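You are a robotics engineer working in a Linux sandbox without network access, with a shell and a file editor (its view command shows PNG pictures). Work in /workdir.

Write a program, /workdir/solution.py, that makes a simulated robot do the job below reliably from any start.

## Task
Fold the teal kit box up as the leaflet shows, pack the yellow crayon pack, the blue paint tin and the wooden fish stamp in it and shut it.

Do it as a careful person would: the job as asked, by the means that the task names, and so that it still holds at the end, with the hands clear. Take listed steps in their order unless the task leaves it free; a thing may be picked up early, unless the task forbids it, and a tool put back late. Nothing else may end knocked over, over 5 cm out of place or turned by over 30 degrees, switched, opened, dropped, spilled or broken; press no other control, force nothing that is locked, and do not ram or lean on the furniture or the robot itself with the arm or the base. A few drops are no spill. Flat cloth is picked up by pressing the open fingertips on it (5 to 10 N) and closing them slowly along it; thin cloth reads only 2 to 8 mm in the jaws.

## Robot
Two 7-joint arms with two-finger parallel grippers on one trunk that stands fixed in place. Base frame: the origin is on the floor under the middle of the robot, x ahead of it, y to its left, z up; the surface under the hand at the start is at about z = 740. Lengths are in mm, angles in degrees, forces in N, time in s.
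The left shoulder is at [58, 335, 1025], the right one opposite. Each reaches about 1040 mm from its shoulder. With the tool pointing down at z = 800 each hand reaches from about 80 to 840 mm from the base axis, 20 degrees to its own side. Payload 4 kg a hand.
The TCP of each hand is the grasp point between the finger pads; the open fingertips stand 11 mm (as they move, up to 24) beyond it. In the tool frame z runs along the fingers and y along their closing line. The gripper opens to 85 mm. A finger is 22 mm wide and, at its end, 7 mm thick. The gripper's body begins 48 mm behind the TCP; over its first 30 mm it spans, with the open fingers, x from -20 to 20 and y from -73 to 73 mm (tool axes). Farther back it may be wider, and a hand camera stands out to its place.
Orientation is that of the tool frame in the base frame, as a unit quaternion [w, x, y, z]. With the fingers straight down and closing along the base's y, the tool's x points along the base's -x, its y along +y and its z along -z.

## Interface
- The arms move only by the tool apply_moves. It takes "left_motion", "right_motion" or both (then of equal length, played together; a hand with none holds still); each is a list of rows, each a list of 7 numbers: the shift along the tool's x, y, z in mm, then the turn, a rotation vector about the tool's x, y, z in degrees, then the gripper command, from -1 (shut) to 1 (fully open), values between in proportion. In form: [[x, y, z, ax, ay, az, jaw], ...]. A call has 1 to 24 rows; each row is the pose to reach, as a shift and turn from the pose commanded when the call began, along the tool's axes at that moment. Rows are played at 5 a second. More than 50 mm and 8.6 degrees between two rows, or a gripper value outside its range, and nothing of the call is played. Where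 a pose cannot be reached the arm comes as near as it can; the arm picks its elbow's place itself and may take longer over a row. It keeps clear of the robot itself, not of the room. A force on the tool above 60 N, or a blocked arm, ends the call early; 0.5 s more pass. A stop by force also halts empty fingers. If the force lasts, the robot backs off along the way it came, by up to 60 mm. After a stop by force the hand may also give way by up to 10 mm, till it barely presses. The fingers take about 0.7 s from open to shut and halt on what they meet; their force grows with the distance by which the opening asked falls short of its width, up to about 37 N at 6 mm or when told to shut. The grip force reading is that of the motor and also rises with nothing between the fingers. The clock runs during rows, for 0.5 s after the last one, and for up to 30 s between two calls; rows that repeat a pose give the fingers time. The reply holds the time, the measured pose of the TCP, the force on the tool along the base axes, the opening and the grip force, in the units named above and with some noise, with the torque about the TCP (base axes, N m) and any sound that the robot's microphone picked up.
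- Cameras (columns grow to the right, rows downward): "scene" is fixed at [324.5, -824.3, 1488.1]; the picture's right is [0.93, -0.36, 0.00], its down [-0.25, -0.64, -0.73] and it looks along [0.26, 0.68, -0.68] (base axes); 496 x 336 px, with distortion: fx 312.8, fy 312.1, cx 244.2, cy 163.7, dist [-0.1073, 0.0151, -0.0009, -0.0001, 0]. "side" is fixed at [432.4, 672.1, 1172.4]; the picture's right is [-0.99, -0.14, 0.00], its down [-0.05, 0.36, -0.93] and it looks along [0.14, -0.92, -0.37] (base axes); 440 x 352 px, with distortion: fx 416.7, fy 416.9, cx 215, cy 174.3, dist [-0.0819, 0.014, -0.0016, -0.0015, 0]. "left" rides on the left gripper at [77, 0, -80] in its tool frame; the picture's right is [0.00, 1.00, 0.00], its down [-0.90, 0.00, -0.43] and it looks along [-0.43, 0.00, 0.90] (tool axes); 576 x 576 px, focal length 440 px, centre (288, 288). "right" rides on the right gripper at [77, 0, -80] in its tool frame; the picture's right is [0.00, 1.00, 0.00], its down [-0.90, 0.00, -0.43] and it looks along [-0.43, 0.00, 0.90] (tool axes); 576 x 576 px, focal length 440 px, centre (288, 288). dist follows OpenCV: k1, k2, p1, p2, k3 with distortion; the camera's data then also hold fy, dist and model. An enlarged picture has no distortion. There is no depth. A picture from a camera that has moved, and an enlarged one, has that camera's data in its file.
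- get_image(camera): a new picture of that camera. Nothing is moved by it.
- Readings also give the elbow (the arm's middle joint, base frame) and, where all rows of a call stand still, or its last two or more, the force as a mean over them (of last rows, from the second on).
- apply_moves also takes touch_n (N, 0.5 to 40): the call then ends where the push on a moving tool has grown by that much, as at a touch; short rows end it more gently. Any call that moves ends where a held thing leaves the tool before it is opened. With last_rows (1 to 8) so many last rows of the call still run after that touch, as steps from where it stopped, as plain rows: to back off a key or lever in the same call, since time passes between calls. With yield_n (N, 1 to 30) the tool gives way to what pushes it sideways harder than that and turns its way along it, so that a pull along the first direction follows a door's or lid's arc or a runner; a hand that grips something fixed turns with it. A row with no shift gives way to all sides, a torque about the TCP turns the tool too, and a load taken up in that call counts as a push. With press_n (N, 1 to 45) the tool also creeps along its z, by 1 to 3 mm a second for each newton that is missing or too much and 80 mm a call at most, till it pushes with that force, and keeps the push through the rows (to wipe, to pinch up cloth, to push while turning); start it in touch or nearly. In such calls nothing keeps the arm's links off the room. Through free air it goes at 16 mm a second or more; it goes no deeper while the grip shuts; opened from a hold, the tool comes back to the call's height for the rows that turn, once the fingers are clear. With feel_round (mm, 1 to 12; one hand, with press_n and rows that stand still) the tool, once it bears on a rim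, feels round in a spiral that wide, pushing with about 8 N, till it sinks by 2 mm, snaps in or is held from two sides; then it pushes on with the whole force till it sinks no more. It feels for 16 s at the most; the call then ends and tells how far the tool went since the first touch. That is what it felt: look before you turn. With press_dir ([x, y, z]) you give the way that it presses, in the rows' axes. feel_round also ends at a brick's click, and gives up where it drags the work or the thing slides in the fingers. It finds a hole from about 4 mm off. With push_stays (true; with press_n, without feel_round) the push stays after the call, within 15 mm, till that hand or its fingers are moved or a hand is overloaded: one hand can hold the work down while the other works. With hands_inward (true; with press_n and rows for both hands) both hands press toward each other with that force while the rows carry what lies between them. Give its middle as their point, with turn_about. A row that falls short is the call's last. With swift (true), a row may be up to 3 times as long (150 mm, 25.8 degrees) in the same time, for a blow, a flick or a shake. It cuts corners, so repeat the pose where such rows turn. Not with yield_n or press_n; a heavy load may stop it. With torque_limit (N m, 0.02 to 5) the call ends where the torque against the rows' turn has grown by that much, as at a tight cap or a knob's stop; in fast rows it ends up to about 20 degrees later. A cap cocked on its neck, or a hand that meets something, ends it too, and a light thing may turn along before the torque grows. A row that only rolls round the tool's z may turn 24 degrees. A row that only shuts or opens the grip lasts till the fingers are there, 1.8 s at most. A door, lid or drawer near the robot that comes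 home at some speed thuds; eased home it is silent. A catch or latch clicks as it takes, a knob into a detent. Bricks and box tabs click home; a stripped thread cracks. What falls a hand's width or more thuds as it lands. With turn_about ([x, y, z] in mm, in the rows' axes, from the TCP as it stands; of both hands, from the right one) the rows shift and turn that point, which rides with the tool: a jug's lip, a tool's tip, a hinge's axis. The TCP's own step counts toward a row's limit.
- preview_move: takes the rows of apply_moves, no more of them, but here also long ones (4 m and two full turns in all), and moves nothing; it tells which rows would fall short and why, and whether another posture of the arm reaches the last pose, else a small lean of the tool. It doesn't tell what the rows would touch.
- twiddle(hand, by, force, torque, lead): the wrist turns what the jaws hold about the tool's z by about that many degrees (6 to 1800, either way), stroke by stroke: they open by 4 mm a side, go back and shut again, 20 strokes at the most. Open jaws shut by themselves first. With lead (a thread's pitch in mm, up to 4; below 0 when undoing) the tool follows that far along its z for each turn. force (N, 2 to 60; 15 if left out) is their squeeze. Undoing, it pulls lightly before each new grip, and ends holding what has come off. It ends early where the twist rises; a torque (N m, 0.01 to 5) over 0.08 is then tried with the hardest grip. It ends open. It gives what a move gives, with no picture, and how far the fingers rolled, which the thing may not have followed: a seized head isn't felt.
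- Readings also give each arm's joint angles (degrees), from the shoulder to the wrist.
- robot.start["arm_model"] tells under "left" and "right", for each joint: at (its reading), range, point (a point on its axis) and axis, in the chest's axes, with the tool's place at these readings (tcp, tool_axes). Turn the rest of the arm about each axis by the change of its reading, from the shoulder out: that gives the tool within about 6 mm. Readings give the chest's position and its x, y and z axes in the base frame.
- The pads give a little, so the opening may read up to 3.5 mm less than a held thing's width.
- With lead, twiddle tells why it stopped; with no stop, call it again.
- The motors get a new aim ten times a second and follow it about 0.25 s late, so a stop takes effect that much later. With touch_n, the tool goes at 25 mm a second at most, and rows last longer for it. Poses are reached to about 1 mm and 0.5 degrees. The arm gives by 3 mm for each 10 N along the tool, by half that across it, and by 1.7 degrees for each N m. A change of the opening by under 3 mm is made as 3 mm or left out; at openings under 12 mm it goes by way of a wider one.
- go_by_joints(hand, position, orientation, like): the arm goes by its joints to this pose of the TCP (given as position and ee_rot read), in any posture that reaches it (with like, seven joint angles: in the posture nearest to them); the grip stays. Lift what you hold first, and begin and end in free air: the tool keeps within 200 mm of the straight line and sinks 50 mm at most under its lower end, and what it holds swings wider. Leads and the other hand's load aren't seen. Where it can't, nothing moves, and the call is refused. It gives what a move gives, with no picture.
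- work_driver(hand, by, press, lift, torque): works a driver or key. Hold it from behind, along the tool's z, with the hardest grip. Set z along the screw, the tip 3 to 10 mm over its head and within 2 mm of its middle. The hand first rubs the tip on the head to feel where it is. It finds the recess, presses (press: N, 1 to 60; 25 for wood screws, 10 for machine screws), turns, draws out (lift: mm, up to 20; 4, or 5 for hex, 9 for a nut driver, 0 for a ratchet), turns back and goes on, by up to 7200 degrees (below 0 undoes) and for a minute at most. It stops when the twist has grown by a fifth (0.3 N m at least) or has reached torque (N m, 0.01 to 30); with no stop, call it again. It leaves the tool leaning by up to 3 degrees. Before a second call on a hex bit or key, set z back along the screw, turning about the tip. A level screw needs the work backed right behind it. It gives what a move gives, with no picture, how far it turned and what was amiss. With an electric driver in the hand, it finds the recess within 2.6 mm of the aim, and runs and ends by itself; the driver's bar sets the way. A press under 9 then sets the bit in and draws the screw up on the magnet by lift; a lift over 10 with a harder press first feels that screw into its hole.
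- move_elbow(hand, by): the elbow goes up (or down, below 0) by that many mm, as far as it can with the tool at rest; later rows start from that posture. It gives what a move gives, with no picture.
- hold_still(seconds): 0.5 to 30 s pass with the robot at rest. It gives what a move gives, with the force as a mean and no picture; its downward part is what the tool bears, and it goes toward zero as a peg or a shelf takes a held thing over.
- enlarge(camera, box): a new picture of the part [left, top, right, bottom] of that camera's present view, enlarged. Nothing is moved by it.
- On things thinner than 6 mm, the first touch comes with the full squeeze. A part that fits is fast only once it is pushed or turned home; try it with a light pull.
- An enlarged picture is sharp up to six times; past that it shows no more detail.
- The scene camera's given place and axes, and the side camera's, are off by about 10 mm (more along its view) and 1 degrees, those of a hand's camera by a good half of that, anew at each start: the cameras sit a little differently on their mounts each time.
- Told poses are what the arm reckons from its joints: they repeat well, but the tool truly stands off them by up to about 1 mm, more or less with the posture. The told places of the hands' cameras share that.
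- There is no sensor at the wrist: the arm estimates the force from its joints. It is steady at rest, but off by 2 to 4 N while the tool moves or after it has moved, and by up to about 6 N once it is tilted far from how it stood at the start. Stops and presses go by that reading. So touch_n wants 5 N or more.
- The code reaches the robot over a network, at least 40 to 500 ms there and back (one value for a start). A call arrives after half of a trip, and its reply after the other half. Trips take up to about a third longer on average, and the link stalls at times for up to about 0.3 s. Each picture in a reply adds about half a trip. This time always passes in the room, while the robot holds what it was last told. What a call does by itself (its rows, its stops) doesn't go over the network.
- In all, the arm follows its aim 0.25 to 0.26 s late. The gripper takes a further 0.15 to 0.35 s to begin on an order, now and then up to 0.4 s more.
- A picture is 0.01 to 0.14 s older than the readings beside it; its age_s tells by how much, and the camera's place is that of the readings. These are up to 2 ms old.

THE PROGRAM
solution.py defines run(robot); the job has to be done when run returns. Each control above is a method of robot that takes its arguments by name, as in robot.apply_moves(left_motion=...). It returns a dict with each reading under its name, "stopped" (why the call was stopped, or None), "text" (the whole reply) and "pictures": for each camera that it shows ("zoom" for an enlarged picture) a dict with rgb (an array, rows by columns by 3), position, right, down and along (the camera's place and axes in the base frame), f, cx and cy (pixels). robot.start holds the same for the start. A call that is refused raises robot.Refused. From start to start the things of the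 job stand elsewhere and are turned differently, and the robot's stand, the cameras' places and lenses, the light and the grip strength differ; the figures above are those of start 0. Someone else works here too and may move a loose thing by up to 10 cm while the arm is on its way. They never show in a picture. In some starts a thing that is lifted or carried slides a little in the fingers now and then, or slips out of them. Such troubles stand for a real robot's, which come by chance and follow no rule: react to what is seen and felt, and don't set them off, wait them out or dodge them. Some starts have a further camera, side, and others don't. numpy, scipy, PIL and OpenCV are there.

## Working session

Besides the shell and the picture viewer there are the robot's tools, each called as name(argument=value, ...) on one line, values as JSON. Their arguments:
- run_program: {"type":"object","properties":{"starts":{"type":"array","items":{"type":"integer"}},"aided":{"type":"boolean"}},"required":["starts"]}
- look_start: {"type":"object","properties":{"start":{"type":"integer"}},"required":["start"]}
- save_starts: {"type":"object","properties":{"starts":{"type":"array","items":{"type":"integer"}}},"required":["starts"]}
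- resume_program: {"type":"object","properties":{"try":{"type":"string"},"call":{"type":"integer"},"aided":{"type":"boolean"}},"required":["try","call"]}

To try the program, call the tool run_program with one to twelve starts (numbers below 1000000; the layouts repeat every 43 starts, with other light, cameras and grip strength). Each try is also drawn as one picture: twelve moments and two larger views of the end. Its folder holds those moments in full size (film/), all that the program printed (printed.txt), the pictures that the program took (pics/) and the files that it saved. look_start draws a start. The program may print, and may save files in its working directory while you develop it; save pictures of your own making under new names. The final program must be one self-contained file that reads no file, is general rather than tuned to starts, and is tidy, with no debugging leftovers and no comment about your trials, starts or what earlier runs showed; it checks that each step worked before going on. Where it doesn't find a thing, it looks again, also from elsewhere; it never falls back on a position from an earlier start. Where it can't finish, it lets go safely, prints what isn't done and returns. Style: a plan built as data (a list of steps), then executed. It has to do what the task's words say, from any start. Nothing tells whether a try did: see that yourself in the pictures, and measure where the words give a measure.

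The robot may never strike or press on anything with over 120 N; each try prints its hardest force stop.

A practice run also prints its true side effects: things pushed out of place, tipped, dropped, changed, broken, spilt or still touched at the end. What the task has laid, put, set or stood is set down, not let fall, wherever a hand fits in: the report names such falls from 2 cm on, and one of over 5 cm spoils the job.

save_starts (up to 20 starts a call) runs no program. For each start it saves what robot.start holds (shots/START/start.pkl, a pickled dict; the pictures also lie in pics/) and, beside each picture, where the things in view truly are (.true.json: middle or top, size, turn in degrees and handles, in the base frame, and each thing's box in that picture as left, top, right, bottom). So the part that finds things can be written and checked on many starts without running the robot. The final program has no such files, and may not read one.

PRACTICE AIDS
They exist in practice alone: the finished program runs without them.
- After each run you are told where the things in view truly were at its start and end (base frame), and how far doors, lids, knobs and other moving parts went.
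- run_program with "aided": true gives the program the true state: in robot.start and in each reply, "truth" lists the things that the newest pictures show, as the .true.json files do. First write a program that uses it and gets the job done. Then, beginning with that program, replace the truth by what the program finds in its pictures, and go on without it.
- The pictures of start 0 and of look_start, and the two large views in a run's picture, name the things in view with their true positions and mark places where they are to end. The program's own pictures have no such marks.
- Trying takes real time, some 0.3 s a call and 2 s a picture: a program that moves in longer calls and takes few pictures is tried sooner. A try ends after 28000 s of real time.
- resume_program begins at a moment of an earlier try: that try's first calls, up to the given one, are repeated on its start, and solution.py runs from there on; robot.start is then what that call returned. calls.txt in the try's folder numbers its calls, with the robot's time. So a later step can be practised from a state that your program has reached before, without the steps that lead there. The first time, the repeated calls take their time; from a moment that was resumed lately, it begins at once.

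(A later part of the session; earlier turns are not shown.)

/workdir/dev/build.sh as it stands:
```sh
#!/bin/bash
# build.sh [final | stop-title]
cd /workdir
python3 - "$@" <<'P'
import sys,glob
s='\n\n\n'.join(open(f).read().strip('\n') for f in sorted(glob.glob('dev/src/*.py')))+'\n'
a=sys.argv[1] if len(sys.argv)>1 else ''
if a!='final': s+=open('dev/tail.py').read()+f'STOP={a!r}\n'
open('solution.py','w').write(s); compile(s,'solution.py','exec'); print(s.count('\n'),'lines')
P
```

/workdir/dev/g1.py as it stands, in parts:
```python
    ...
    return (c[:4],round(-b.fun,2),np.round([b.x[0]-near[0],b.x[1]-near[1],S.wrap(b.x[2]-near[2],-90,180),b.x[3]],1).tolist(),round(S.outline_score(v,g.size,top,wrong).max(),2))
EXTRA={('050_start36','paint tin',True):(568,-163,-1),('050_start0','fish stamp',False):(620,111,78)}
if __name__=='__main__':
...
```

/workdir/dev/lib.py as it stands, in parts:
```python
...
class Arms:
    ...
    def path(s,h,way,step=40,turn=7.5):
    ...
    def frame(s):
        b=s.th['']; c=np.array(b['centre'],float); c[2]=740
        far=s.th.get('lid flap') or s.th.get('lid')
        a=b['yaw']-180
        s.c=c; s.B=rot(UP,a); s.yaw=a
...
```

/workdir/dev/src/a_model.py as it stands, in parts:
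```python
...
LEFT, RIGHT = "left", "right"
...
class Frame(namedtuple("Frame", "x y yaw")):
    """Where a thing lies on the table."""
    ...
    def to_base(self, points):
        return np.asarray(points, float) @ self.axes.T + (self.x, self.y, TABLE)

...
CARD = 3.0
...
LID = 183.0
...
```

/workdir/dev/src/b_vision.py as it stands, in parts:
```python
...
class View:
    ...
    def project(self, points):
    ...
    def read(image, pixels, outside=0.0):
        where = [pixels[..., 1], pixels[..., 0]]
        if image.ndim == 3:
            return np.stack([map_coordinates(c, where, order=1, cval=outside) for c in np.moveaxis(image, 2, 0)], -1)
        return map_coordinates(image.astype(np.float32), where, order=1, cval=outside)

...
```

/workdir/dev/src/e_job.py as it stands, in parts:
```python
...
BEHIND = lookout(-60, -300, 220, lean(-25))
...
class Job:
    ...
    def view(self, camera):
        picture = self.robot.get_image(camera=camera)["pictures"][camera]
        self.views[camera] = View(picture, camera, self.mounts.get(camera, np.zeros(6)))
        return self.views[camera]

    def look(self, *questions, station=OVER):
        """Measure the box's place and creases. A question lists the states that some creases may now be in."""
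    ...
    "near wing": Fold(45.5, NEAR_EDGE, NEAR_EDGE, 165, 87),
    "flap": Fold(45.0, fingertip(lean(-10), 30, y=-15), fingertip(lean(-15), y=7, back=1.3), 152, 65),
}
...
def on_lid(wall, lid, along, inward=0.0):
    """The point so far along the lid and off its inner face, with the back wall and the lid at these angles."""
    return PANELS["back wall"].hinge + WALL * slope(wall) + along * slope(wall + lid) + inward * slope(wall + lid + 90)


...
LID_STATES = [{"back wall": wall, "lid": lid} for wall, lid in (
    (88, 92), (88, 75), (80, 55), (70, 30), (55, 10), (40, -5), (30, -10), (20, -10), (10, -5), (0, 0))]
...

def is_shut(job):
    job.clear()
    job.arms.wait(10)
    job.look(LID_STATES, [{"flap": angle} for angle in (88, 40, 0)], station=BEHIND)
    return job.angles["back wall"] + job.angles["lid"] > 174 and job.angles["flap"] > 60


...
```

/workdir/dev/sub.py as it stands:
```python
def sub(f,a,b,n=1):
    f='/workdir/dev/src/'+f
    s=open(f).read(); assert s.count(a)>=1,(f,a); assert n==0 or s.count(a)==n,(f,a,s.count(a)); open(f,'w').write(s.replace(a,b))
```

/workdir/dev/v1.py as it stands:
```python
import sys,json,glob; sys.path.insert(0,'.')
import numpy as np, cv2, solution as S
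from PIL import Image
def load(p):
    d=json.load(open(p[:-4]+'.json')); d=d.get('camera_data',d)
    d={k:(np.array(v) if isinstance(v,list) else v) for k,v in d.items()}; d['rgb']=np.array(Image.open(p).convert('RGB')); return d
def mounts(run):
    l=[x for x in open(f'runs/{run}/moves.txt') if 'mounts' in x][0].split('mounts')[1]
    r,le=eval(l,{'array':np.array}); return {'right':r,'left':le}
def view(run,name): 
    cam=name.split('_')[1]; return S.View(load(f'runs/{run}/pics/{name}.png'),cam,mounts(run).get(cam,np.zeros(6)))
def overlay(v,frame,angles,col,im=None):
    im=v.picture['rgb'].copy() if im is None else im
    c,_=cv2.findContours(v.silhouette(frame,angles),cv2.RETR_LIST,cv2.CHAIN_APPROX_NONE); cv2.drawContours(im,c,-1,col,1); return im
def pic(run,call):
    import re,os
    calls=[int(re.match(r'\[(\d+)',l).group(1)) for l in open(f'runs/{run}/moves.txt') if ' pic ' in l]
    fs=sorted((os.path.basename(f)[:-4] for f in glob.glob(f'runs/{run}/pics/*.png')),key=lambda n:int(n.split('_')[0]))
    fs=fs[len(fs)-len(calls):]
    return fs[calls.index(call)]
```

View /workdir/dev/m.png

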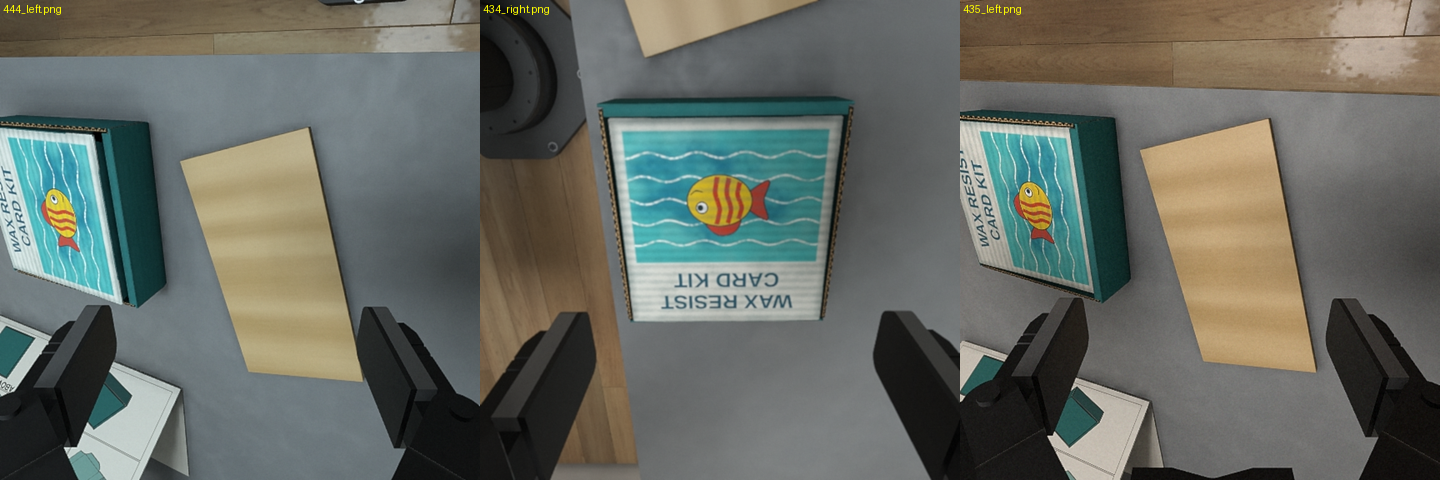

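```bash
cd /workdir/dev; python3 - <<'E'
from sub import sub
sub('e_job.py','''    job.look(LID_STATES, [{"flap": angle} for angle in (88, 40, 0)], station=BEHIND)
    return job.angles["back wall"] + job.angles["lid"] > 174 and job.angles["flap"] > 60''','''    job.look(LID_STATES, [{"flap": angle} for angle in (88, 0)])
    return job.angles["flap"] > 0 and lid_angle(job.views[LEFT], job.frame) > 85''')
sub('e_job.py','''def is_shut(job):''','''def lid_angle(view, frame):
    """The lid's angle by the white front edge of its label, as seen from ahead; 0 if that does not show."""
    def red(lid, along):
        line = on_lid(90, lid, along, -CARD / 2) + np.arange(-70, 71, 5)[:, None] * X
        return np.median(view.read(view.rgb[..., 0], view.project(frame.to_base(line)))) + 20

    steps = {lid: red(lid, LID - 4) / red(lid, LID + 4) for lid in np.arange(60, 95, 0.5)}
    clear = [lid for lid, step in steps.items() if step > max(2, 0.8 * max(steps.values()))]
    return np.median(clear) if clear else 0


def is_shut(job):''')
sub('e_job.py','''y=7, back=1.3), 152, 65)''','''y=7, back=1.3), 136, 65)''')
E
cd ..; dev/build.sh ""; python3 - <<'E'
import sys,re; sys.path.insert(0,'dev')
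from v1 import *
import v1
m0=v1.mounts
v1.mounts=lambda r: m0({'052_start13':'050_start13'}.get(r,r))
for run in ('052_start13','050_start6','048_start22','050_start13','050_start0','050_start37'):
    L=open(f'runs/{run}/moves.txt').read().split('\n')
    for i,l in enumerate(L):
        if 'is_shut' in l and 'pic left' in l:
            j=i+1
            while L[j+1].startswith('   fit'): j+=1
            if not L[j].startswith('   fit'): continue
            f=S.Frame(*map(float,re.search(r'\[(.*?)\]',L[j]).group(1).split()))
            try: v=v1.view(run,pic(run,int(l[1:l.index(']')])))
            except Exception as e: print(run,e); continue
            print(run,S.lid_angle(v,f),L[j][7:55],L[j][-14:])
E
```

```text
1208 lines
052_start13 87.5 2 share 0.68 [ 502.5 -170.3    1.2] err[ 0.5 -1. 4 BW=94 LID=93
050_start6 91.5 2 share 0.52 [ 573.4 -106.8    0.9] err[ 1.4 -1. 6 BW=93 LID=95
048_start22 91.75 2 share 0.55 [ 520.2 -115.6   -1.2] err[ 0.2 -1. 6 BW=97 LID=87
050_start13 88.0 2 share 0.66 [ 503.8 -132.    -0.4] err[-0.2  1. 4 BW=39 LID=13
050_start13 88.75 2 share 0.75 [ 509.9 -104.5    2.2] err[-0.2 -0. 4 BW=38 LID=14
050_start13 89.75 2 share 0.66 [514.8 -76.7   4.3] err[-0.3 -0.7]  4 BW=39 LID=13
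050_start13 90.75 2 share 0.67 [519.1 -51.2   3.2] err[ 0.1 -1.2]  4 BW=41 LID=14
050_start0 89.0 2 share 0.84 [579.  -65.2   0.1] err[ 1.  -0.2]  5 BW=38 LID=13
050_start0 88.75 2 share 0.75 [584.9 -35.1  -3.1] err[ 0.9 -0. ]  5 BW=40 LID=12
050_start0 90.0 2 share 0.72 [594.6  -5.8  -3.8] err[0.6 0.2] 0. 5 BW=40 LID=12
050_start0 83.0 2 share 0.39 [612.2 134.7  -7.7] err[  0.6 -10.3 85 BW=51 LID=7
050_start0 89.75 2 share 0.71 [613.8 143.   -7.1] err[ 1.1 -1.9]  5 BW=41 LID=16
050_start37 87.75 2 share 0.71 [576.9 -69.5  -2.1] err[-0.1 -0.5]  3 BW=38 LID=13
050_start37 89.75 2 share 0.79 [577.  -71.   -2.1] err[ 0.  -2.1]  3 BW=40 LID=10
050_start37 88.25 2 share 0.69 [588.2 -33.4  -3.6] err[-0.7 -1.5]  3 BW=37 LID=13
050_start37 87.75 2 share 0.67 [601.6  16.   -4.7] err[-0.4 -0.1]  3 BW=39 LID=13
050_start37 90.75 2 share 0.73 [602.1  14.6  -4.6] err[ 0.2 -1.4]  3 BW=40 LID=10
050_start37 88.25 2 share 0.68 [616.5  60.8  -5.2] err[ 0.6 -0.2]  3 BW=37 LID=13
050_start37 90.75 2 share 0.79 [616.   59.1  -5. ] err[ 0.2 -1.9]  83 BW=40 LID=8
```

```bash
cd /workdir/dev; python3 - <<'E'
from sub import sub
sub('e_job.py','''    def red(lid, along):
        line = on_lid(90, lid, along, -CARD / 2) + np.arange(-70, 71, 5)[:, None] * X
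        return np.median(view.read(view.rgb[..., 0], view.project(frame.to_base(line)))) + 20

    steps = {lid: red(lid, LID - 4) / red(lid, LID + 4) for lid in np.arange(60, 95, 0.5)}''','''    def whiteness(lid, along):
        line = on_lid(90, lid, along, -CARD / 2) + np.arange(-70, 71, 5)[:, None] * X
        return np.percentile(view.read(view.rgb, view.project(frame.to_base(line))).min(axis=1), 25) + 20

    steps = {lid: whiteness(lid, LID - 4) / whiteness(lid, LID + 4) for lid in np.arange(60, 95, 0.5)}''')
sub('e_job.py','''    return job.angles["flap"] > 0 and lid_angle(job.views[LEFT], job.frame) > 85''','''    wall, lid, flap = (job.angles[name] for name in ("back wall", "lid", "flap"))
    return wall + lid > 140 and flap > 0 and lid_angle(job.views[LEFT], job.frame) > 85''')
E
cd ..; dev/build.sh ""; cat > dev/g2.py <<'E'
import sys,re; sys.path.insert(0,'dev')
from v1 import *
import v1
m0=v1.mounts
v1.mounts=lambda r: m0({'052_start13':'050_start13'}.get(r,r))
for run in sys.argv[1:]:
    L=open(f'runs/{run}/moves.txt').read().split('\n')
    for i,l in enumerate(L):
        if 'is_shut' in l and 'pic left' in l:
            j=i+1
            while L[j+1].startswith('   fit'): j+=1
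            if not L[j].startswith('   fit'): continue
            f=S.Frame(*map(float,re.search(r'\[(.*?)\]',L[j]).group(1).split()))
            try: v=v1.view(run,pic(run,int(l[1:l.index(']')])))
            except Exception as e: print(run,e); continue
            print(run,S.lid_angle(v,f),L[j][-13:],end='; ')
E
python3 dev/g2.py 052_start13 050_start6 048_start22 050_start13 050_start0 050_start37
```

```text
1209 lines
052_start13 87.5  BW=94 LID=93; 050_start6 91.5  BW=93 LID=95; 048_start22 91.5  BW=97 LID=87; 050_start13 0  BW=39 LID=13; 050_start13 88.0  BW=38 LID=14; 050_start13 0  BW=39 LID=13; 050_start13 0  BW=41 LID=14; 050_start0 88.0  BW=38 LID=13; 050_start0 0  BW=40 LID=12; 050_start0 0  BW=40 LID=12; 050_start0 0 5 BW=51 LID=7; 050_start0 74.5  BW=41 LID=16; 050_start37 0  BW=38 LID=13; 050_start37 0  BW=40 LID=10; 050_start37 0  BW=37 LID=13; 050_start37 0  BW=39 LID=13; 050_start37 0  BW=40 LID=10; 050_start37 0  BW=37 LID=13; 050_start37 0 3 BW=40 LID=8; 
```

run_program(starts=[2,3,4,5,7,8,9,10], aided=true)

```text
start 2: the program ran to its end; ended at 662 s after 317 calls; force stops 0; side effects: none; picture: runs/053_start2/film.png
truly, at the start (base frame, mm): teal kit box middle [601.0, -99.0, 741.0], turned 176.0 degrees; yellow crayon pack middle [695.0, 243.0, 757.0], turned -88.0 degrees; teal kit box inside top [601.0, -101.0, 743.0], turned 176.0 degrees; blue paint tin middle [610.0, 240.0, 757.0], turned -88.0 degrees; wooden fish stamp middle [528.0, 237.0, 758.0], turned -88.0 degrees; teal kit box right side middle [483.0, -90.0, 741.0], turned to 0.0 degrees (shut 90.0, open 0.0); teal kit box right back ear middle [474.0, -213.0, 741.0], turned to 0.0 degrees (shut 90.0, open 0.0); teal kit box back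 wall middle [592.0, -222.0, 741.0], turned to -0.0 degrees (shut 90.0, open 0.0); teal kit box right front ear middle [492.0, 32.0, 741.0], turned to -0.0 degrees (shut 90.0, open 0.0); teal kit box front wall middle [610.0, 24.0, 741.0], turned to -0.0 degrees (shut 90.0, open 0.0); goods board middle [610.0, 240.0, 744.0], turned -88.0 degrees; teal kit box right lid wing middle [475.0, -335.0, 741.0], turned to 0.0 degrees (shut 90.0, open 0.0); teal kit box left side middle [719.0, -108.0, 741.0], turned to 0.0 degrees (shut 90.0, open 0.0); teal kit box lid middle [583.0, -340.0, 741.0], turned to 0.0 degrees (shut 90.0, open 0.0); teal kit box left back ear middle [710.0, -230.0, 741.0], turned to 0.0 degrees (shut 90.0, open 0.0); teal kit box wall top middle [612.0, 54.0, 741.0], turned to -0.0 degrees (shut 90.0, open 0.0)
truly, at the end (base frame, mm): teal kit box middle [524.0, -110.0, 741.0], turned -180.0 degrees; yellow crayon pack middle [670.0, 227.0, 757.0], turned -87.0 degrees; teal kit box inside top [524.0, -111.0, 743.0], turned -180.0 degrees; blue paint tin middle [611.0, 239.0, 757.0], turned -88.0 degrees; wooden fish stamp middle [528.0, 237.0, 758.0], turned -88.0 degrees; teal kit box wall top middle [524.0, -16.0, 795.0], turned to 81.2 degrees (shut 90.0, open 0.0); teal kit box inner wall middle [524.0, -20.0, 769.0], turned to 98.0 degrees (shut 90.0, open 0.0); teal kit box front wall middle [524.0, -13.0, 768.0], turned to 89.5 degrees (shut 90.0, open 0.0); teal kit box left front ear middle [587.0, -16.0, 769.0], turned to 89.6 degrees (shut 90.0, open 0.0); teal kit box right front ear middle [462.0, -16.0, 768.0], turned to 89.6 degrees (shut 90.0, open 0.0); teal kit box left side middle [616.0, -109.0, 768.0], turned to 88.8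 degrees (shut 90.0, open 0.0); teal kit box right side middle [432.0, -110.0, 768.0], turned to 89.8 degrees (shut 90.0, open 0.0); goods board middle [611.0, 240.0, 744.0], turned -88.0 degrees; teal kit box left back ear middle [587.0, -202.0, 769.0], turned to 91.9 degrees (shut 90.0, open 0.0); teal kit box right back ear middle [462.0, -202.0, 768.0], turned to 91.6 degrees (shut 90.0, open 0.0); teal kit box back wall middle [524.0, -229.0, 755.0], turned to 31.1 degrees (shut 90.0, open 0.0)
truly, parts that move: teal kit box right side turns from 90 (shut) to 0 (open) degrees: 0 at the start, 0 to 157.8 on the way, 89.8 at the end; teal kit box right back ear turns from 90 (shut) to 0 (open) degrees: 0 at the start, -68 to 158.3 on the way, 91.6 at the end; teal kit box back wall turns from 90 (shut) to 0 (open) degrees: -0 at the start, -0.1 to 83.3 on the way, 31.1 at the end; teal kit box right front ear turns from 90 (shut) to 0 (open) degrees: -0 at the start, -68.1 to 160.3 on the way, 89.6 at the end; teal kit box front wall turns from 90 (shut) to 0 (open) degrees: -0 at the start, -0 to 90.6 on the way, 89.5 at the end; teal kit box right lid wing turns from 90 (shut) to 0 (open) degrees: 0 at the start, 0 to 160.4 on the way, 89.8 at the end; teal kit box left side turns from 90 (shut) to 0 (open) degrees: 0 at the start, 0 to 151.3 on the way, 88.8 at the end; teal kit box lid turns from 90 (shut) to 0 (open) degrees: 0 at the start, -0.9 to 2 on the way, -0.9 at the end
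[11] t=14 find the blank x1 ok | share 0.96 [ 602.2 -100.1   -4.1] err[ 1.2 -1. ] -0.1 est:  |  box[-1.2  1. ] 0.1
[39] t=74 fold the near side up x1 ok | share 0.90 [ 609.3 -100.8   -3.4] err[ 1.4 -1.7] -0.4 est: nS=89 | nS=89 nBE=-34 nFE=-34 box[-1.4  1.7] 0.4
[59] t=108 slide the blank within reach x1 ok | share 0.88 [ 519.6 -109.9    0.4] err[ 1.5 -1.9] 0.4 est: nS=89 | nS=89 nBE=-34 nFE=-34 box[-1.5  1.9] -0.4
[84] t=162 fold the far side up x1 ok | share 0.79 [ 516.5 -111.1   -0.6] err[ 0.6 -2.1] 0.4 est: nS=89 fS=85 | nS=89 nBE=-34 nFE=-34 fS=85 fBE=-19 fFE=-19 box[-0.6  2.1] -0.4
[108] t=222 turn the back ears in x1 ok | share 0.70 [ 516.7 -110.7   -0.6] err[ 1.7 -1.7] 0.4 est: nS=83 fS=78 | nS=83 nBE=92 nFE=-34 fS=78 fBE=92 fFE=-19 box[-1.7  1.7] -0.4
[132] t=278 turn the front ears in x1 ok | share 0.74 [ 516.6 -110.9   -0.6] err[ 0.6 -1.9] 0.4 est: nS=84 fS=79 | nS=83 nBE=92 nFE=92 fS=79 fBE=92 fFE=92 box[-0.6  1.9] -0.4
    [168] 358 lock_front:889>roll_front:877  l:[ 0.6 94.9  9.8] F[1.2 4.8 0.9] g14 h1=81 h2=99 box[-0.6 -0.1] -0.4 TEXT['heard: click, click']
[176] t=371 roll the front wall in and lock its tabs x1 ok | share 0.85 [ 517.5 -113.    -0.7] err[ 1.6 -2. ] 0.3 est:  | nS=90 nBE=92 nFE=90 h0=90 fS=89 fBE=92 h1=81 h2=98 fFE=90 box[-1.6  2. ] -0.3
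[182] t=375 slide the lid within reach x1 ok | share 0.86 [ 517.7 -113.4   -0.8] err[ 1.7 -2.3] 0.2 est:  | nS=90 nBE=92 nFE=90 h0=90 fS=89 fBE=92 h1=81 h2=98 fFE=90 box[-1.7  2.3] -0.2
[236] t=499 fold the lid's wings and flap up x1 ok | share 0.85 [ 524.4 -110.7   -0. ] err[ 1.4 -1.7] -0.0 est: fW=94 nW=93 | nS=90 nBE=92 nFE=90 h0=90 nW=92 fS=89 fBE=92 h1=81 FL=77 fW=92 h2=98 fFE=90 box[-1.4  1.7] 0.0
[257] t=544 raise the back wall x1 ok | share 0.87 [ 525.5 -111.3    0. ] err[ 1.5 -1.3] 0.0 est: BW=32 LID=1 | nS=90 nBE=92 BW=31 nFE=90 h0=90 nW=90 fS=89 fBE=92 h1=81 FL=77 fW=92 h2=98 fFE=90 box[-1.5  1.3] -0.0
pack the crayon pack: something is in the way of the left hand
pack the crayon pack: something is in the way of the left hand
pack the crayon pack: something is in the way of the left hand
pack the crayon pack: something is in the way of the left hand
pack the crayon pack: something is in the way of the left hand
[317] t=662 pack the crayon pack x5 FAILED | share 0.88 [ 525.6 -111.1    0.1] err[ 1.6 -1.1] 0.1 est: BW=30 LID=4 | nS=90 nBE=92 BW=31 nFE=90 h0=90 nW=90 fS=89 fBE=92 h1=81 FL=77 fW=92 h2=98 fFE=90 box[-1.6  1.1] -0.1

start 3: the program ran to its end; ended at 861 s after 368 calls; force stops 0; side effects: none; picture: runs/053_start3/film.png
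truly, at the start (base frame, mm): teal kit box middle [655.0, -176.0, 741.0], turned -173.0 degrees; yellow crayon pack middle [643.0, 190.0, 757.0], turned -81.0 degrees; teal kit box inside top [655.0, -178.0, 743.0], turned -173.0 degrees; blue paint tin middle [559.0, 177.0, 757.0], turned -81.0 degrees; wooden fish stamp middle [477.0, 164.0, 758.0], turned -81.0 degrees; teal kit box right side middle [537.0, -190.0, 741.0], turned to 0.0 degrees (shut 90.0, open 0.0); teal kit box right front ear middle [523.0, -69.0, 741.0], turned to -0.0 degrees (shut 90.0, open 0.0); teal kit box right back ear middle [552.0, -312.0, 741.0], turned to 0.0 degrees (shut 90.0, open 0.0); teal kit box front wall middle [640.0, -54.0, 741.0], turned to -0.0 degrees (shut 90.0, open 0.0); teal kit box back wall middle [669.0, -299.0, 741.0], turned to -0.0 degrees (shut 90.0, open 0.0); teal kit box wall top middle [637.0, -24.0, 741.0], turned to -0.0 degrees (shut 90.0, open 0.0); teal kit box inner wall middle [633.0, 5.0, 741.0], turned to -0.0 degrees (shut 90.0, open 0.0); goods board middle [559.0, 177.0, 744.0], turned -81.0 degrees; teal kit box left side middle [772.0, -163.0, 741.0], turned to 0.0 degrees (shut 90.0, open 0.0); teal kit box right lid wing middle [576.0, -432.0, 741.0], turned to 0.0 degrees (shut 90.0, open 0.0); teal kit box left front ear middle [758.0, -41.0, 741.0], turned to -0.0 degrees (shut 90.0, open 0.0)
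truly, at the end (base frame, mm): teal kit box middle [528.0, -93.0, 741.0], turned -179.0 degrees; yellow crayon pack middle [501.0, -68.0, 752.0], turned -179.0 degrees; teal kit box inside top [528.0, -95.0, 743.0], turned -179.0 degrees; blue paint tin middle [532.0, -144.0, 752.0], turned -179.0 degrees; wooden fish stamp middle [582.0, -67.0, 753.0], turned -88.0 degrees; teal kit box wall top middle [526.0, 0.0, 795.0], turned to 80.4 degrees (shut 90.0, open 0.0); teal kit box lid middle [528.0, -100.0, 793.0], turned to 93.0 degrees (shut 90.0, open 0.0); teal kit box lid flap middle [526.0, -8.0, 770.0], turned to 86.9 degrees (shut 90.0, open 0.0); teal kit box inner wall middle [526.0, -3.0, 770.0], turned to 98.7 degrees (shut 90.0, open 0.0); goods board middle [560.0, 175.0, 744.0], turned -80.0 degrees; teal kit box front wall middle [526.0, 4.0, 768.0], turned to 89.5 degrees (shut 90.0, open 0.0); teal kit box left front ear middle [588.0, 2.0, 768.0], turned to 89.6 degrees (shut 90.0, open 0.0); teal kit box right front ear middle [464.0, -1.0, 768.0], turned to 89.6 degrees (shut 90.0, open 0.0); teal kit box left lid wing middle [615.0, -95.0, 772.0], turned to 92.3 degrees (shut 90.0, open 0.0); teal kit box right lid wing middle [441.0, -99.0, 772.0], turned to 89.4 degrees (shut 90.0, open 0.0); teal kit box left side middle [620.0, -91.0, 768.0], turned to 89.6 degrees (shut 90.0, open 0.0)
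truly, parts that move: teal kit box right side turns from 90 (shut) to 0 (open) degrees: 0 at the start, 0 to 156.8 on the way, 89.5 at the end; teal kit box right front ear turns from 90 (shut) to 0 (open) degrees: -0 at the start, -64.7 to 161.4 on the way, 89.6 at the end; teal kit box right back ear turns from 90 (shut) to 0 (open) degrees: 0 at the start, -64.6 to 161.2 on the way, 92.2 at the end; teal kit box front wall turns from 90 (shut) to 0 (open) degrees: -0 at the start, -0 to 90.5 on the way, 89.5 at the end; teal kit box back wall turns from 90 (shut) to 0 (open) degrees: -0 at the start, -0.3 to 90.5 on the way, 88.4 at the end; teal kit box wall top turns from 90 (shut) to 0 (open) degrees: -0 at the start, -0 to 97.6 on the way, 80.4 at the end; teal kit box inner wall turns from 90 (shut) to 0 (open) degrees: -0 at the start, -1.6 to 110.6 on the way, 98.7 at the end; teal kit box left side turns from 90 (shut) to 0 (open) degrees: 0 at the start, 0 to 154.7 on the way, 89.6 at the end
9.8    0.2] err[0.1 0.2] 0.2 est: nS=89 | nS=88 nFE=-32 nBE=-32 box[-0.1 -0.2] -0.2
[82] t=162 fold the far side up x1 ok | share 0.77 [ 516.3 -150.7   -0.7] err[0.3 0.3] 0.3 est: nS=89 fS=87 | nS=88 nFE=-32 nBE=-32 fS=87 fFE=-26 fBE=-26 box[-0.3 -0.3] -0.3
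[106] t=221 turn the back ears in x1 ok | share 0.70 [ 516.8 -151.1   -0.8] err[-0.2 -0.1] 0.2 est: nS=82 fS=80 | nS=82 nFE=-32 nBE=92 fS=80 fFE=-26 fBE=92 box[0.2 0.1] -0.2
[129] t=274 turn the front ears in x1 ok | share 0.75 [ 516.8 -151.2   -0.7] err[-0.2 -0.2] 0.3 est: nS=82 fS=79 | nS=82 nFE=93 nBE=92 fS=79 fFE=92 fBE=92 box[0.2 0.2] -0.3
    [163] 350 lock_front:889>roll_front:877  l:[-0.8 93.7 10.9] F[-2.6  0.9  0.6] g13 h1=80 h2=100 box[ 0.2 -0.8] -0.3 TEXT['heard: click, click']
[171] t=362 roll the front wall in and lock its tabs x1 ok | share 0.88 [ 517.1 -152.    -0.9] err[ 1.1 -0. ] 0.1 est:  | nS=89 nFE=90 nBE=92 h0=90 h1=80 h2=99 fS=89 fFE=90 fBE=92 box[-1.1  0. ] -0.1
[183] t=379 slide the lid within reach x1 ok | share 0.89 [ 520.6 -100.2    0. ] err[ 0.6 -0.2] 0.0 est:  | nS=90 nFE=90 nBE=92 h0=90 h1=80 h2=99 fS=89 fFE=90 fBE=92 box[-0.6  0.2] -0.0
[237] t=502 fold the lid's wings and flap up x1 ok | share 0.87 [526.7 -96.6   1. ] err[0.7 0.4] -0.0 est: fW=93 nW=94 | nS=90 nFE=90 nBE=92 h0=90 h1=80 h2=99 fS=89 nW=93 fFE=90 FL=77 fW=92 fBE=92 box[-0.7 -0.4] 0.0
[258] t=548 raise the back wall x1 ok | share 0.89 [527.8 -98.2   1.4] err[0.8 0.8] 0.4 est: BW=34 LID=-0 | nS=90 nFE=90 nBE=92 h0=90 BW=32 h1=80 h2=99 fS=89 nW=89 fFE=90 FL=77 LID=-3 fW=92 fBE=92 box[-0.8 -0.8] -0.4
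[280] t=590 pack the crayon pack x1 ok | share 0.91 [528.2 -98.6   1.3] err[1.2 0.4] 0.3 est: BW=32 LID=2 | nS=90 nFE=90 nBE=92 h0=90 BW=32 h1=80 h2=99 fS=89 nW=89 fFE=90 FL=77 LID=-3 fW=92 fBE=92 box[-1.2 -0.4] -0.3
[302] t=633 pack the paint tin x1 ok | share 0.89 [528.1 -98.4   1.4] err[1.1 0.6] 0.4 est: BW=32 LID=2 | nS=90 nFE=90 nBE=92 h0=90 BW=32 h1=80 h2=99 fS=89 nW=89 fFE=90 FL=77 LID=-3 fW=92 fBE=92 box[-1.1 -0.6] -0.4
pack the fish stamp: the fingers did not shut on its sides
[340] t=700 pack the fish stamp x2 ok | share 0.91 [528.1 -97.6   1.5] err[0.1 0.4] 0.5 est: BW=32 LID=2 | nS=90 nFE=90 nBE=92 h0=90 BW=32 h1=80 h2=99 fS=89 nW=89 fFE=90 FL=77 LID=-3 fW=92 fBE=92 box[-0.1 -0.4] -0.5
[368] t=861 shut the lid x1 ok | share 0.44 [528.7 -93.1   1.8] err[ 0.7 -0.1] 0.8 est: BW=110 LID=86 | nS=90 nFE=90 nBE=92 h0=90 BW=88 h1=80 h2=99 fS=90 nW=89 fFE=90 FL=87 LID=93 fW=92 fBE=92 box[-0.7  0.1] -0.8
ALL DONE

start 4: the program ran to its end; ended at 167 s after 86 calls; force stops 0; side effects: none; picture: runs/053_start4/film.png
truly, at the start (base frame, mm): teal kit box middle [514.0, -53.0, 741.0], turned 168.0 degrees; yellow crayon pack middle [606.0, 248.0, 757.0], turned -99.0 degrees; teal kit box inside top [514.0, -55.0, 743.0], turned 168.0 degrees; blue paint tin middle [522.0, 261.0, 757.0], turned -99.0 degrees; wooden fish stamp middle [440.0, 273.0, 758.0], turned -99.0 degrees; goods board middle [522.0, 261.0, 744.0], turned -99.0 degrees; teal kit box right side middle [399.0, -29.0, 741.0], turned to 0.0 degrees (shut 90.0, open 0.0); teal kit box back wall middle [489.0, -174.0, 741.0], turned to -0.0 degrees (shut 90.0, open 0.0); teal kit box right back ear middle [374.0, -149.0, 741.0], turned to 0.0 degrees (shut 90.0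, open 0.0); teal kit box front wall middle [540.0, 68.0, 741.0], turned to -0.0 degrees (shut 90.0, open 0.0); teal kit box right front ear middle [424.0, 91.0, 741.0], turned to -0.0 degrees (shut 90.0, open 0.0); teal kit box left side middle [630.0, -77.0, 741.0], turned to 0.0 degrees (shut 90.0, open 0.0); teal kit box left back ear middle [605.0, -197.0, 741.0], turned to 0.0 degrees (shut 90.0, open 0.0); teal kit box inner wall middle [552.0, 126.0, 741.0], turned to -0.0 degrees (shut 90.0, open 0.0); teal kit box wall top middle [546.0, 97.0, 741.0], turned to -0.0 degrees (shut 90.0, open 0.0); teal kit box lid middle [465.0, -289.0, 741.0], turned to 0.0 degrees (shut 90.0, open 0.0)
truly, at the end (base frame, mm): teal kit box middle [514.0, -52.0, 742.0], turned 168.0 degrees; yellow crayon pack middle [606.0, 248.0, 757.0], turned -99.0 degrees; teal kit box inside top [514.0, -54.0, 743.0], turned 168.0 degrees; blue paint tin middle [522.0, 261.0, 757.0], turned -99.0 degrees; wooden fish stamp middle [440.0, 273.0, 758.0], turned -99.0 degrees; goods board middle [522.0, 261.0, 744.0], turned -99.0 degrees; teal kit box front wall middle [539.0, 69.0, 742.0], turned to 0.0 degrees (shut 90.0, open 0.0); teal kit box inner wall middle [551.0, 127.0, 742.0], turned to -0.0 degrees (shut 90.0, open 0.0); teal kit box right front ear middle [423.0, 92.0, 742.0], turned to 0.0 degrees (shut 90.0, open 0.0); teal kit box wall top middle [545.0, 98.0, 742.0], turned to -0.0 degrees (shut 90.0, open 0.0); teal kit box right side middle [398.0, -28.0, 742.0], turned to 0.0 degrees (shut 90.0, open 0.0); teal kit box left side middle [630.0, -76.0, 742.0], turned to 0.1 degrees (shut 90.0, open 0.0); teal kit box left front ear middle [654.0, 44.0, 742.0], turned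 to 0.0 degrees (shut 90.0, open 0.0); teal kit box back wall middle [489.0, -173.0, 742.0], turned to -0.0 degrees (shut 90.0, open 0.0); teal kit box right back ear middle [374.0, -148.0, 742.0], turned to 0.0 degrees (shut 90.0, open 0.0); teal kit box left back ear middle [605.0, -196.0, 742.0], turned to 0.0 degrees (shut 90.0, open 0.0)
truly, parts that move: teal kit box right side turns from 90 (shut) to 0 (open) degrees: 0 at the start, 0 to 0 on the way, 0 at the end; teal kit box back wall turns from 90 (shut) to 0 (open) degrees: -0 at the start, -0 to -0 on the way, -0 at the end; teal kit box right back ear turns from 90 (shut) to 0 (open) degrees: 0 at the start, 0 to 0 on the way, 0 at the end; teal kit box front wall turns from 90 (shut) to 0 (open) degrees: -0 at the start, -0 to -0 on the way, 0 at the end; teal kit box right front ear turns from 90 (shut) to 0 (open) degrees: -0 at the start, -0 to -0 on the way, 0 at the end; teal kit box left side turns from 90 (shut) to 0 (open) degrees: 0 at the start, 0 to 0.1 on the way, 0.1 at the end; teal kit box left back ear turns from 90 (shut) to 0 (open) degrees: 0 at the start, 0 to 0 on the way, 0 at the end; teal kit box inner wall turns from 90 (shut) to 0 (open) degrees: -0 at the start, -0 to -0 on the way, -0 at the end
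    [5] 7 survey:630>stand:588>approach:484  l:[-98.3 249.2 230.2] F[-0.5  0.7  1.7] g85  box[ 5.6 -7. ] 0.0 TEXT['left hand out of reach, approached as far as the arm can: row 7 (row 7: joint 6, 7 at its end (1 is at the shoulder); short by 5.0 mm and 1.0 degrees)']
[11] t=14 find the blank x1 ok | share 0.95 [515.4 -52.7 -12. ] err[1.3 0.6] -0.0 est:  |  box[-1.3 -0.6] 0.0
    [20] 35 fold:771>bend:754>pry:734>butt:710>descend:554  r:[-138.4  -45.2   83.8] F[-0.7 -1.2 -1.2] g0  box[-0.3 -0.4] 0.0 TEXT['right hand out of reach, approached as far as the arm can: row 9 (row 9: the arm would meet the other arm; short by 17.0 mm and 1.0 degrees)']
fold the near side up: a hand cannot reach its place
    [35] 66 fold:771>bend:754>pry:734>butt:710>descend:554  r:[-137.8  -39.    84.3] F[0.8 0.5 0.8] g0  box[-0.  -0.5] 0.0 TEXT['right hand out of reach, approached as far as the arm can: row 9 (row 9: the arm would meet the other arm; short by 14.0 mm and 1.0 degrees)']
fold the near side up: a hand cannot reach its place
    [50] 96 fold:771>bend:754>pry:734>butt:710>descend:554  r:[-139.4  -41.7   81.9] F[-0.4 -0.4 -0.3] g0  box[-1.1 -0.7] 0.0 TEXT['right hand out of reach, approached as far as the arm can: row 9 (row 9: the arm would meet the other arm; short by 16.0 mm and 1.0 degrees)']
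fold the near side up: a hand cannot reach its place
    [65] 126 fold:771>bend:754>pry:734>butt:710>descend:554  r:[-138.1  -45.1   83.7] F[ 2.3 -1.1  3.5] g0  box[-0.7 -1.2] 0.0 TEXT['right hand out of reach, approached as far as the arm can: row 9 (row 9: the arm would meet the other arm; short by 19.0 mm and 1.0 degrees)']
fold the near side up: a hand cannot reach its place
    [80] 156 fold:771>bend:754>pry:734>butt:710>descend:554  r:[-140.3  -41.2   83. ] F[0.8 0.6 2.9] g0  box[-0.2 -0.2] -0.0 TEXT['right hand out of reach, approached as far as the arm can: row 9 (row 9: the arm would meet the other arm; short by 16.0 mm and 1.0 degrees)']
fold the near side up: a hand cannot reach its place
[86] t=166 fold the near side up x5 FAILED | share 0.96 [515.1 -51.6 -11.9] err[1.  0.6] 0.1 est: nS=0 |  box[-1.  -0.6] -0.1

start 5: the program ran to its end; ended at 158 s after 86 calls; force stops 0; side effects: none; picture: runs/053_start5/film.png
truly, at the start (base frame, mm): teal kit box middle [561.0, -47.0, 741.0], turned 172.0 degrees; yellow crayon pack middle [605.0, 264.0, 757.0], turned -86.0 degrees; teal kit box inside top [561.0, -49.0, 743.0], turned 172.0 degrees; blue paint tin middle [520.0, 258.0, 757.0], turned -86.0 degrees; wooden fish stamp middle [437.0, 252.0, 758.0], turned -86.0 degrees; teal kit box back wall middle [544.0, -169.0, 741.0], turned to -0.0 degrees (shut 90.0, open 0.0); teal kit box right back ear middle [427.0, -152.0, 741.0], turned to 0.0 degrees (shut 90.0, open 0.0); teal kit box right side middle [444.0, -31.0, 741.0], turned to 0.0 degrees (shut 90.0, open 0.0); teal kit box left back ear middle [661.0, -185.0, 741.0], turned to 0.0 degrees (shut 90.0, open 0.0); teal kit box lid middle [528.0, -286.0, 741.0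], turned to 0.0 degrees (shut 90.0, open 0.0); teal kit box left side middle [678.0, -63.0, 741.0], turned to 0.0 degrees (shut 90.0, open 0.0); goods board middle [520.0, 258.0, 744.0], turned -86.0 degrees; teal kit box right lid wing middle [421.0, -275.0, 741.0], turned to 0.0 degrees (shut 90.0, open 0.0); teal kit box front wall middle [578.0, 75.0, 741.0], turned to -0.0 degrees (shut 90.0, open 0.0); teal kit box left lid wing middle [634.0, -305.0, 741.0], turned to 0.0 degrees (shut 90.0, open 0.0); teal kit box right front ear middle [461.0, 90.0, 741.0], turned to -0.0 degrees (shut 90.0, open 0.0)
truly, at the end (base frame, mm): teal kit box middle [562.0, -48.0, 742.0], turned 172.0 degrees; yellow crayon pack middle [605.0, 264.0, 757.0], turned -86.0 degrees; teal kit box inside top [562.0, -49.0, 743.0], turned 172.0 degrees; blue paint tin middle [520.0, 258.0, 757.0], turned -86.0 degrees; wooden fish stamp middle [437.0, 252.0, 758.0], turned -86.0 degrees; goods board middle [520.0, 258.0, 744.0], turned -86.0 degrees; teal kit box inner wall middle [587.0, 133.0, 742.0], turned to -0.0 degrees (shut 90.0, open 0.0); teal kit box front wall middle [579.0, 75.0, 742.0], turned to 0.0 degrees (shut 90.0, open 0.0); teal kit box right front ear middle [462.0, 90.0, 742.0], turned to 0.0 degrees (shut 90.0, open 0.0); teal kit box wall top middle [583.0, 104.0, 742.0], turned to -0.0 degrees (shut 90.0, open 0.0); teal kit box right side middle [445.0, -31.0, 742.0], turned to 0.0 degrees (shut 90.0, open 0.0); teal kit box left side middle [679.0, -64.0, 742.0], turned to 0.0 degrees (shut 90.0, open 0.0); teal kit box left front ear middle [696.0, 57.0, 742.0], turned to 0.0 degrees (shut 90.0, open 0.0); teal kit box back wall middle [545.0, -170.0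, 742.0], turned to -0.0 degrees (shut 90.0, open 0.0); teal kit box right back ear middle [428.0, -153.0, 742.0], turned to 0.0 degrees (shut 90.0, open 0.0); teal kit box left back ear middle [662.0, -185.0, 742.0], turned to 0.0 degrees (shut 90.0, open 0.0)
truly, parts that move: teal kit box back wall turns from 90 (shut) to 0 (open) degrees: -0 at the start, -0 to -0 on the way, -0 at the end; teal kit box right back ear turns from 90 (shut) to 0 (open) degrees: 0 at the start, 0 to 0 on the way, 0 at the end; teal kit box right side turns from 90 (shut) to 0 (open) degrees: 0 at the start, 0 to 0 on the way, 0 at the end; teal kit box left back ear turns from 90 (shut) to 0 (open) degrees: 0 at the start, 0 to 0 on the way, 0 at the end; teal kit box lid turns from 90 (shut) to 0 (open) degrees: 0 at the start, 0 to 0 on the way, 0 at the end; teal kit box left side turns from 90 (shut) to 0 (open) degrees: 0 at the start, 0 to 0 on the way, 0 at the end; teal kit box right lid wing turns from 90 (shut) to 0 (open) degrees: 0 at the start, 0 to 0 on the way, 0 at the end; teal kit box front wall turns from 90 (shut) to 0 (open) degrees: -0 at the start, -0 to -0 on the way, 0 at the end
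    [5] 7 survey:630>stand:588>approach:484  l:[-101.2  254.6  232.5] F[0.8 0.1 0.5] g85  box[11.2 -0.3] 1.0 TEXT['left hand out of reach, approached as far as the arm can: row 7 (row 7: joint 6, 7 at its end (1 is at the shoulder); short by 30.0 mm and 8.0 degrees)']
[11] t=14 find the blank x1 ok | share 0.95 [560.5 -47.5  -8.2] err[-0.4 -0.6] -0.2 est:  |  box[0.4 0.6] 0.2
    [20] 34 fold:771>bend:754>pry:734>butt:710>descend:554  r:[-152.2  -22.9   75.4] F[ 1.4  1.9 -0.9] g0  box[1.4 0.7] 0.2 TEXT['right hand out of reach, approached as far as the arm can: row 10 (row 10: the arm would meet the other arm; short by 27.0 mm and 2.0 degrees)']
fold the near side up: a hand cannot reach its place
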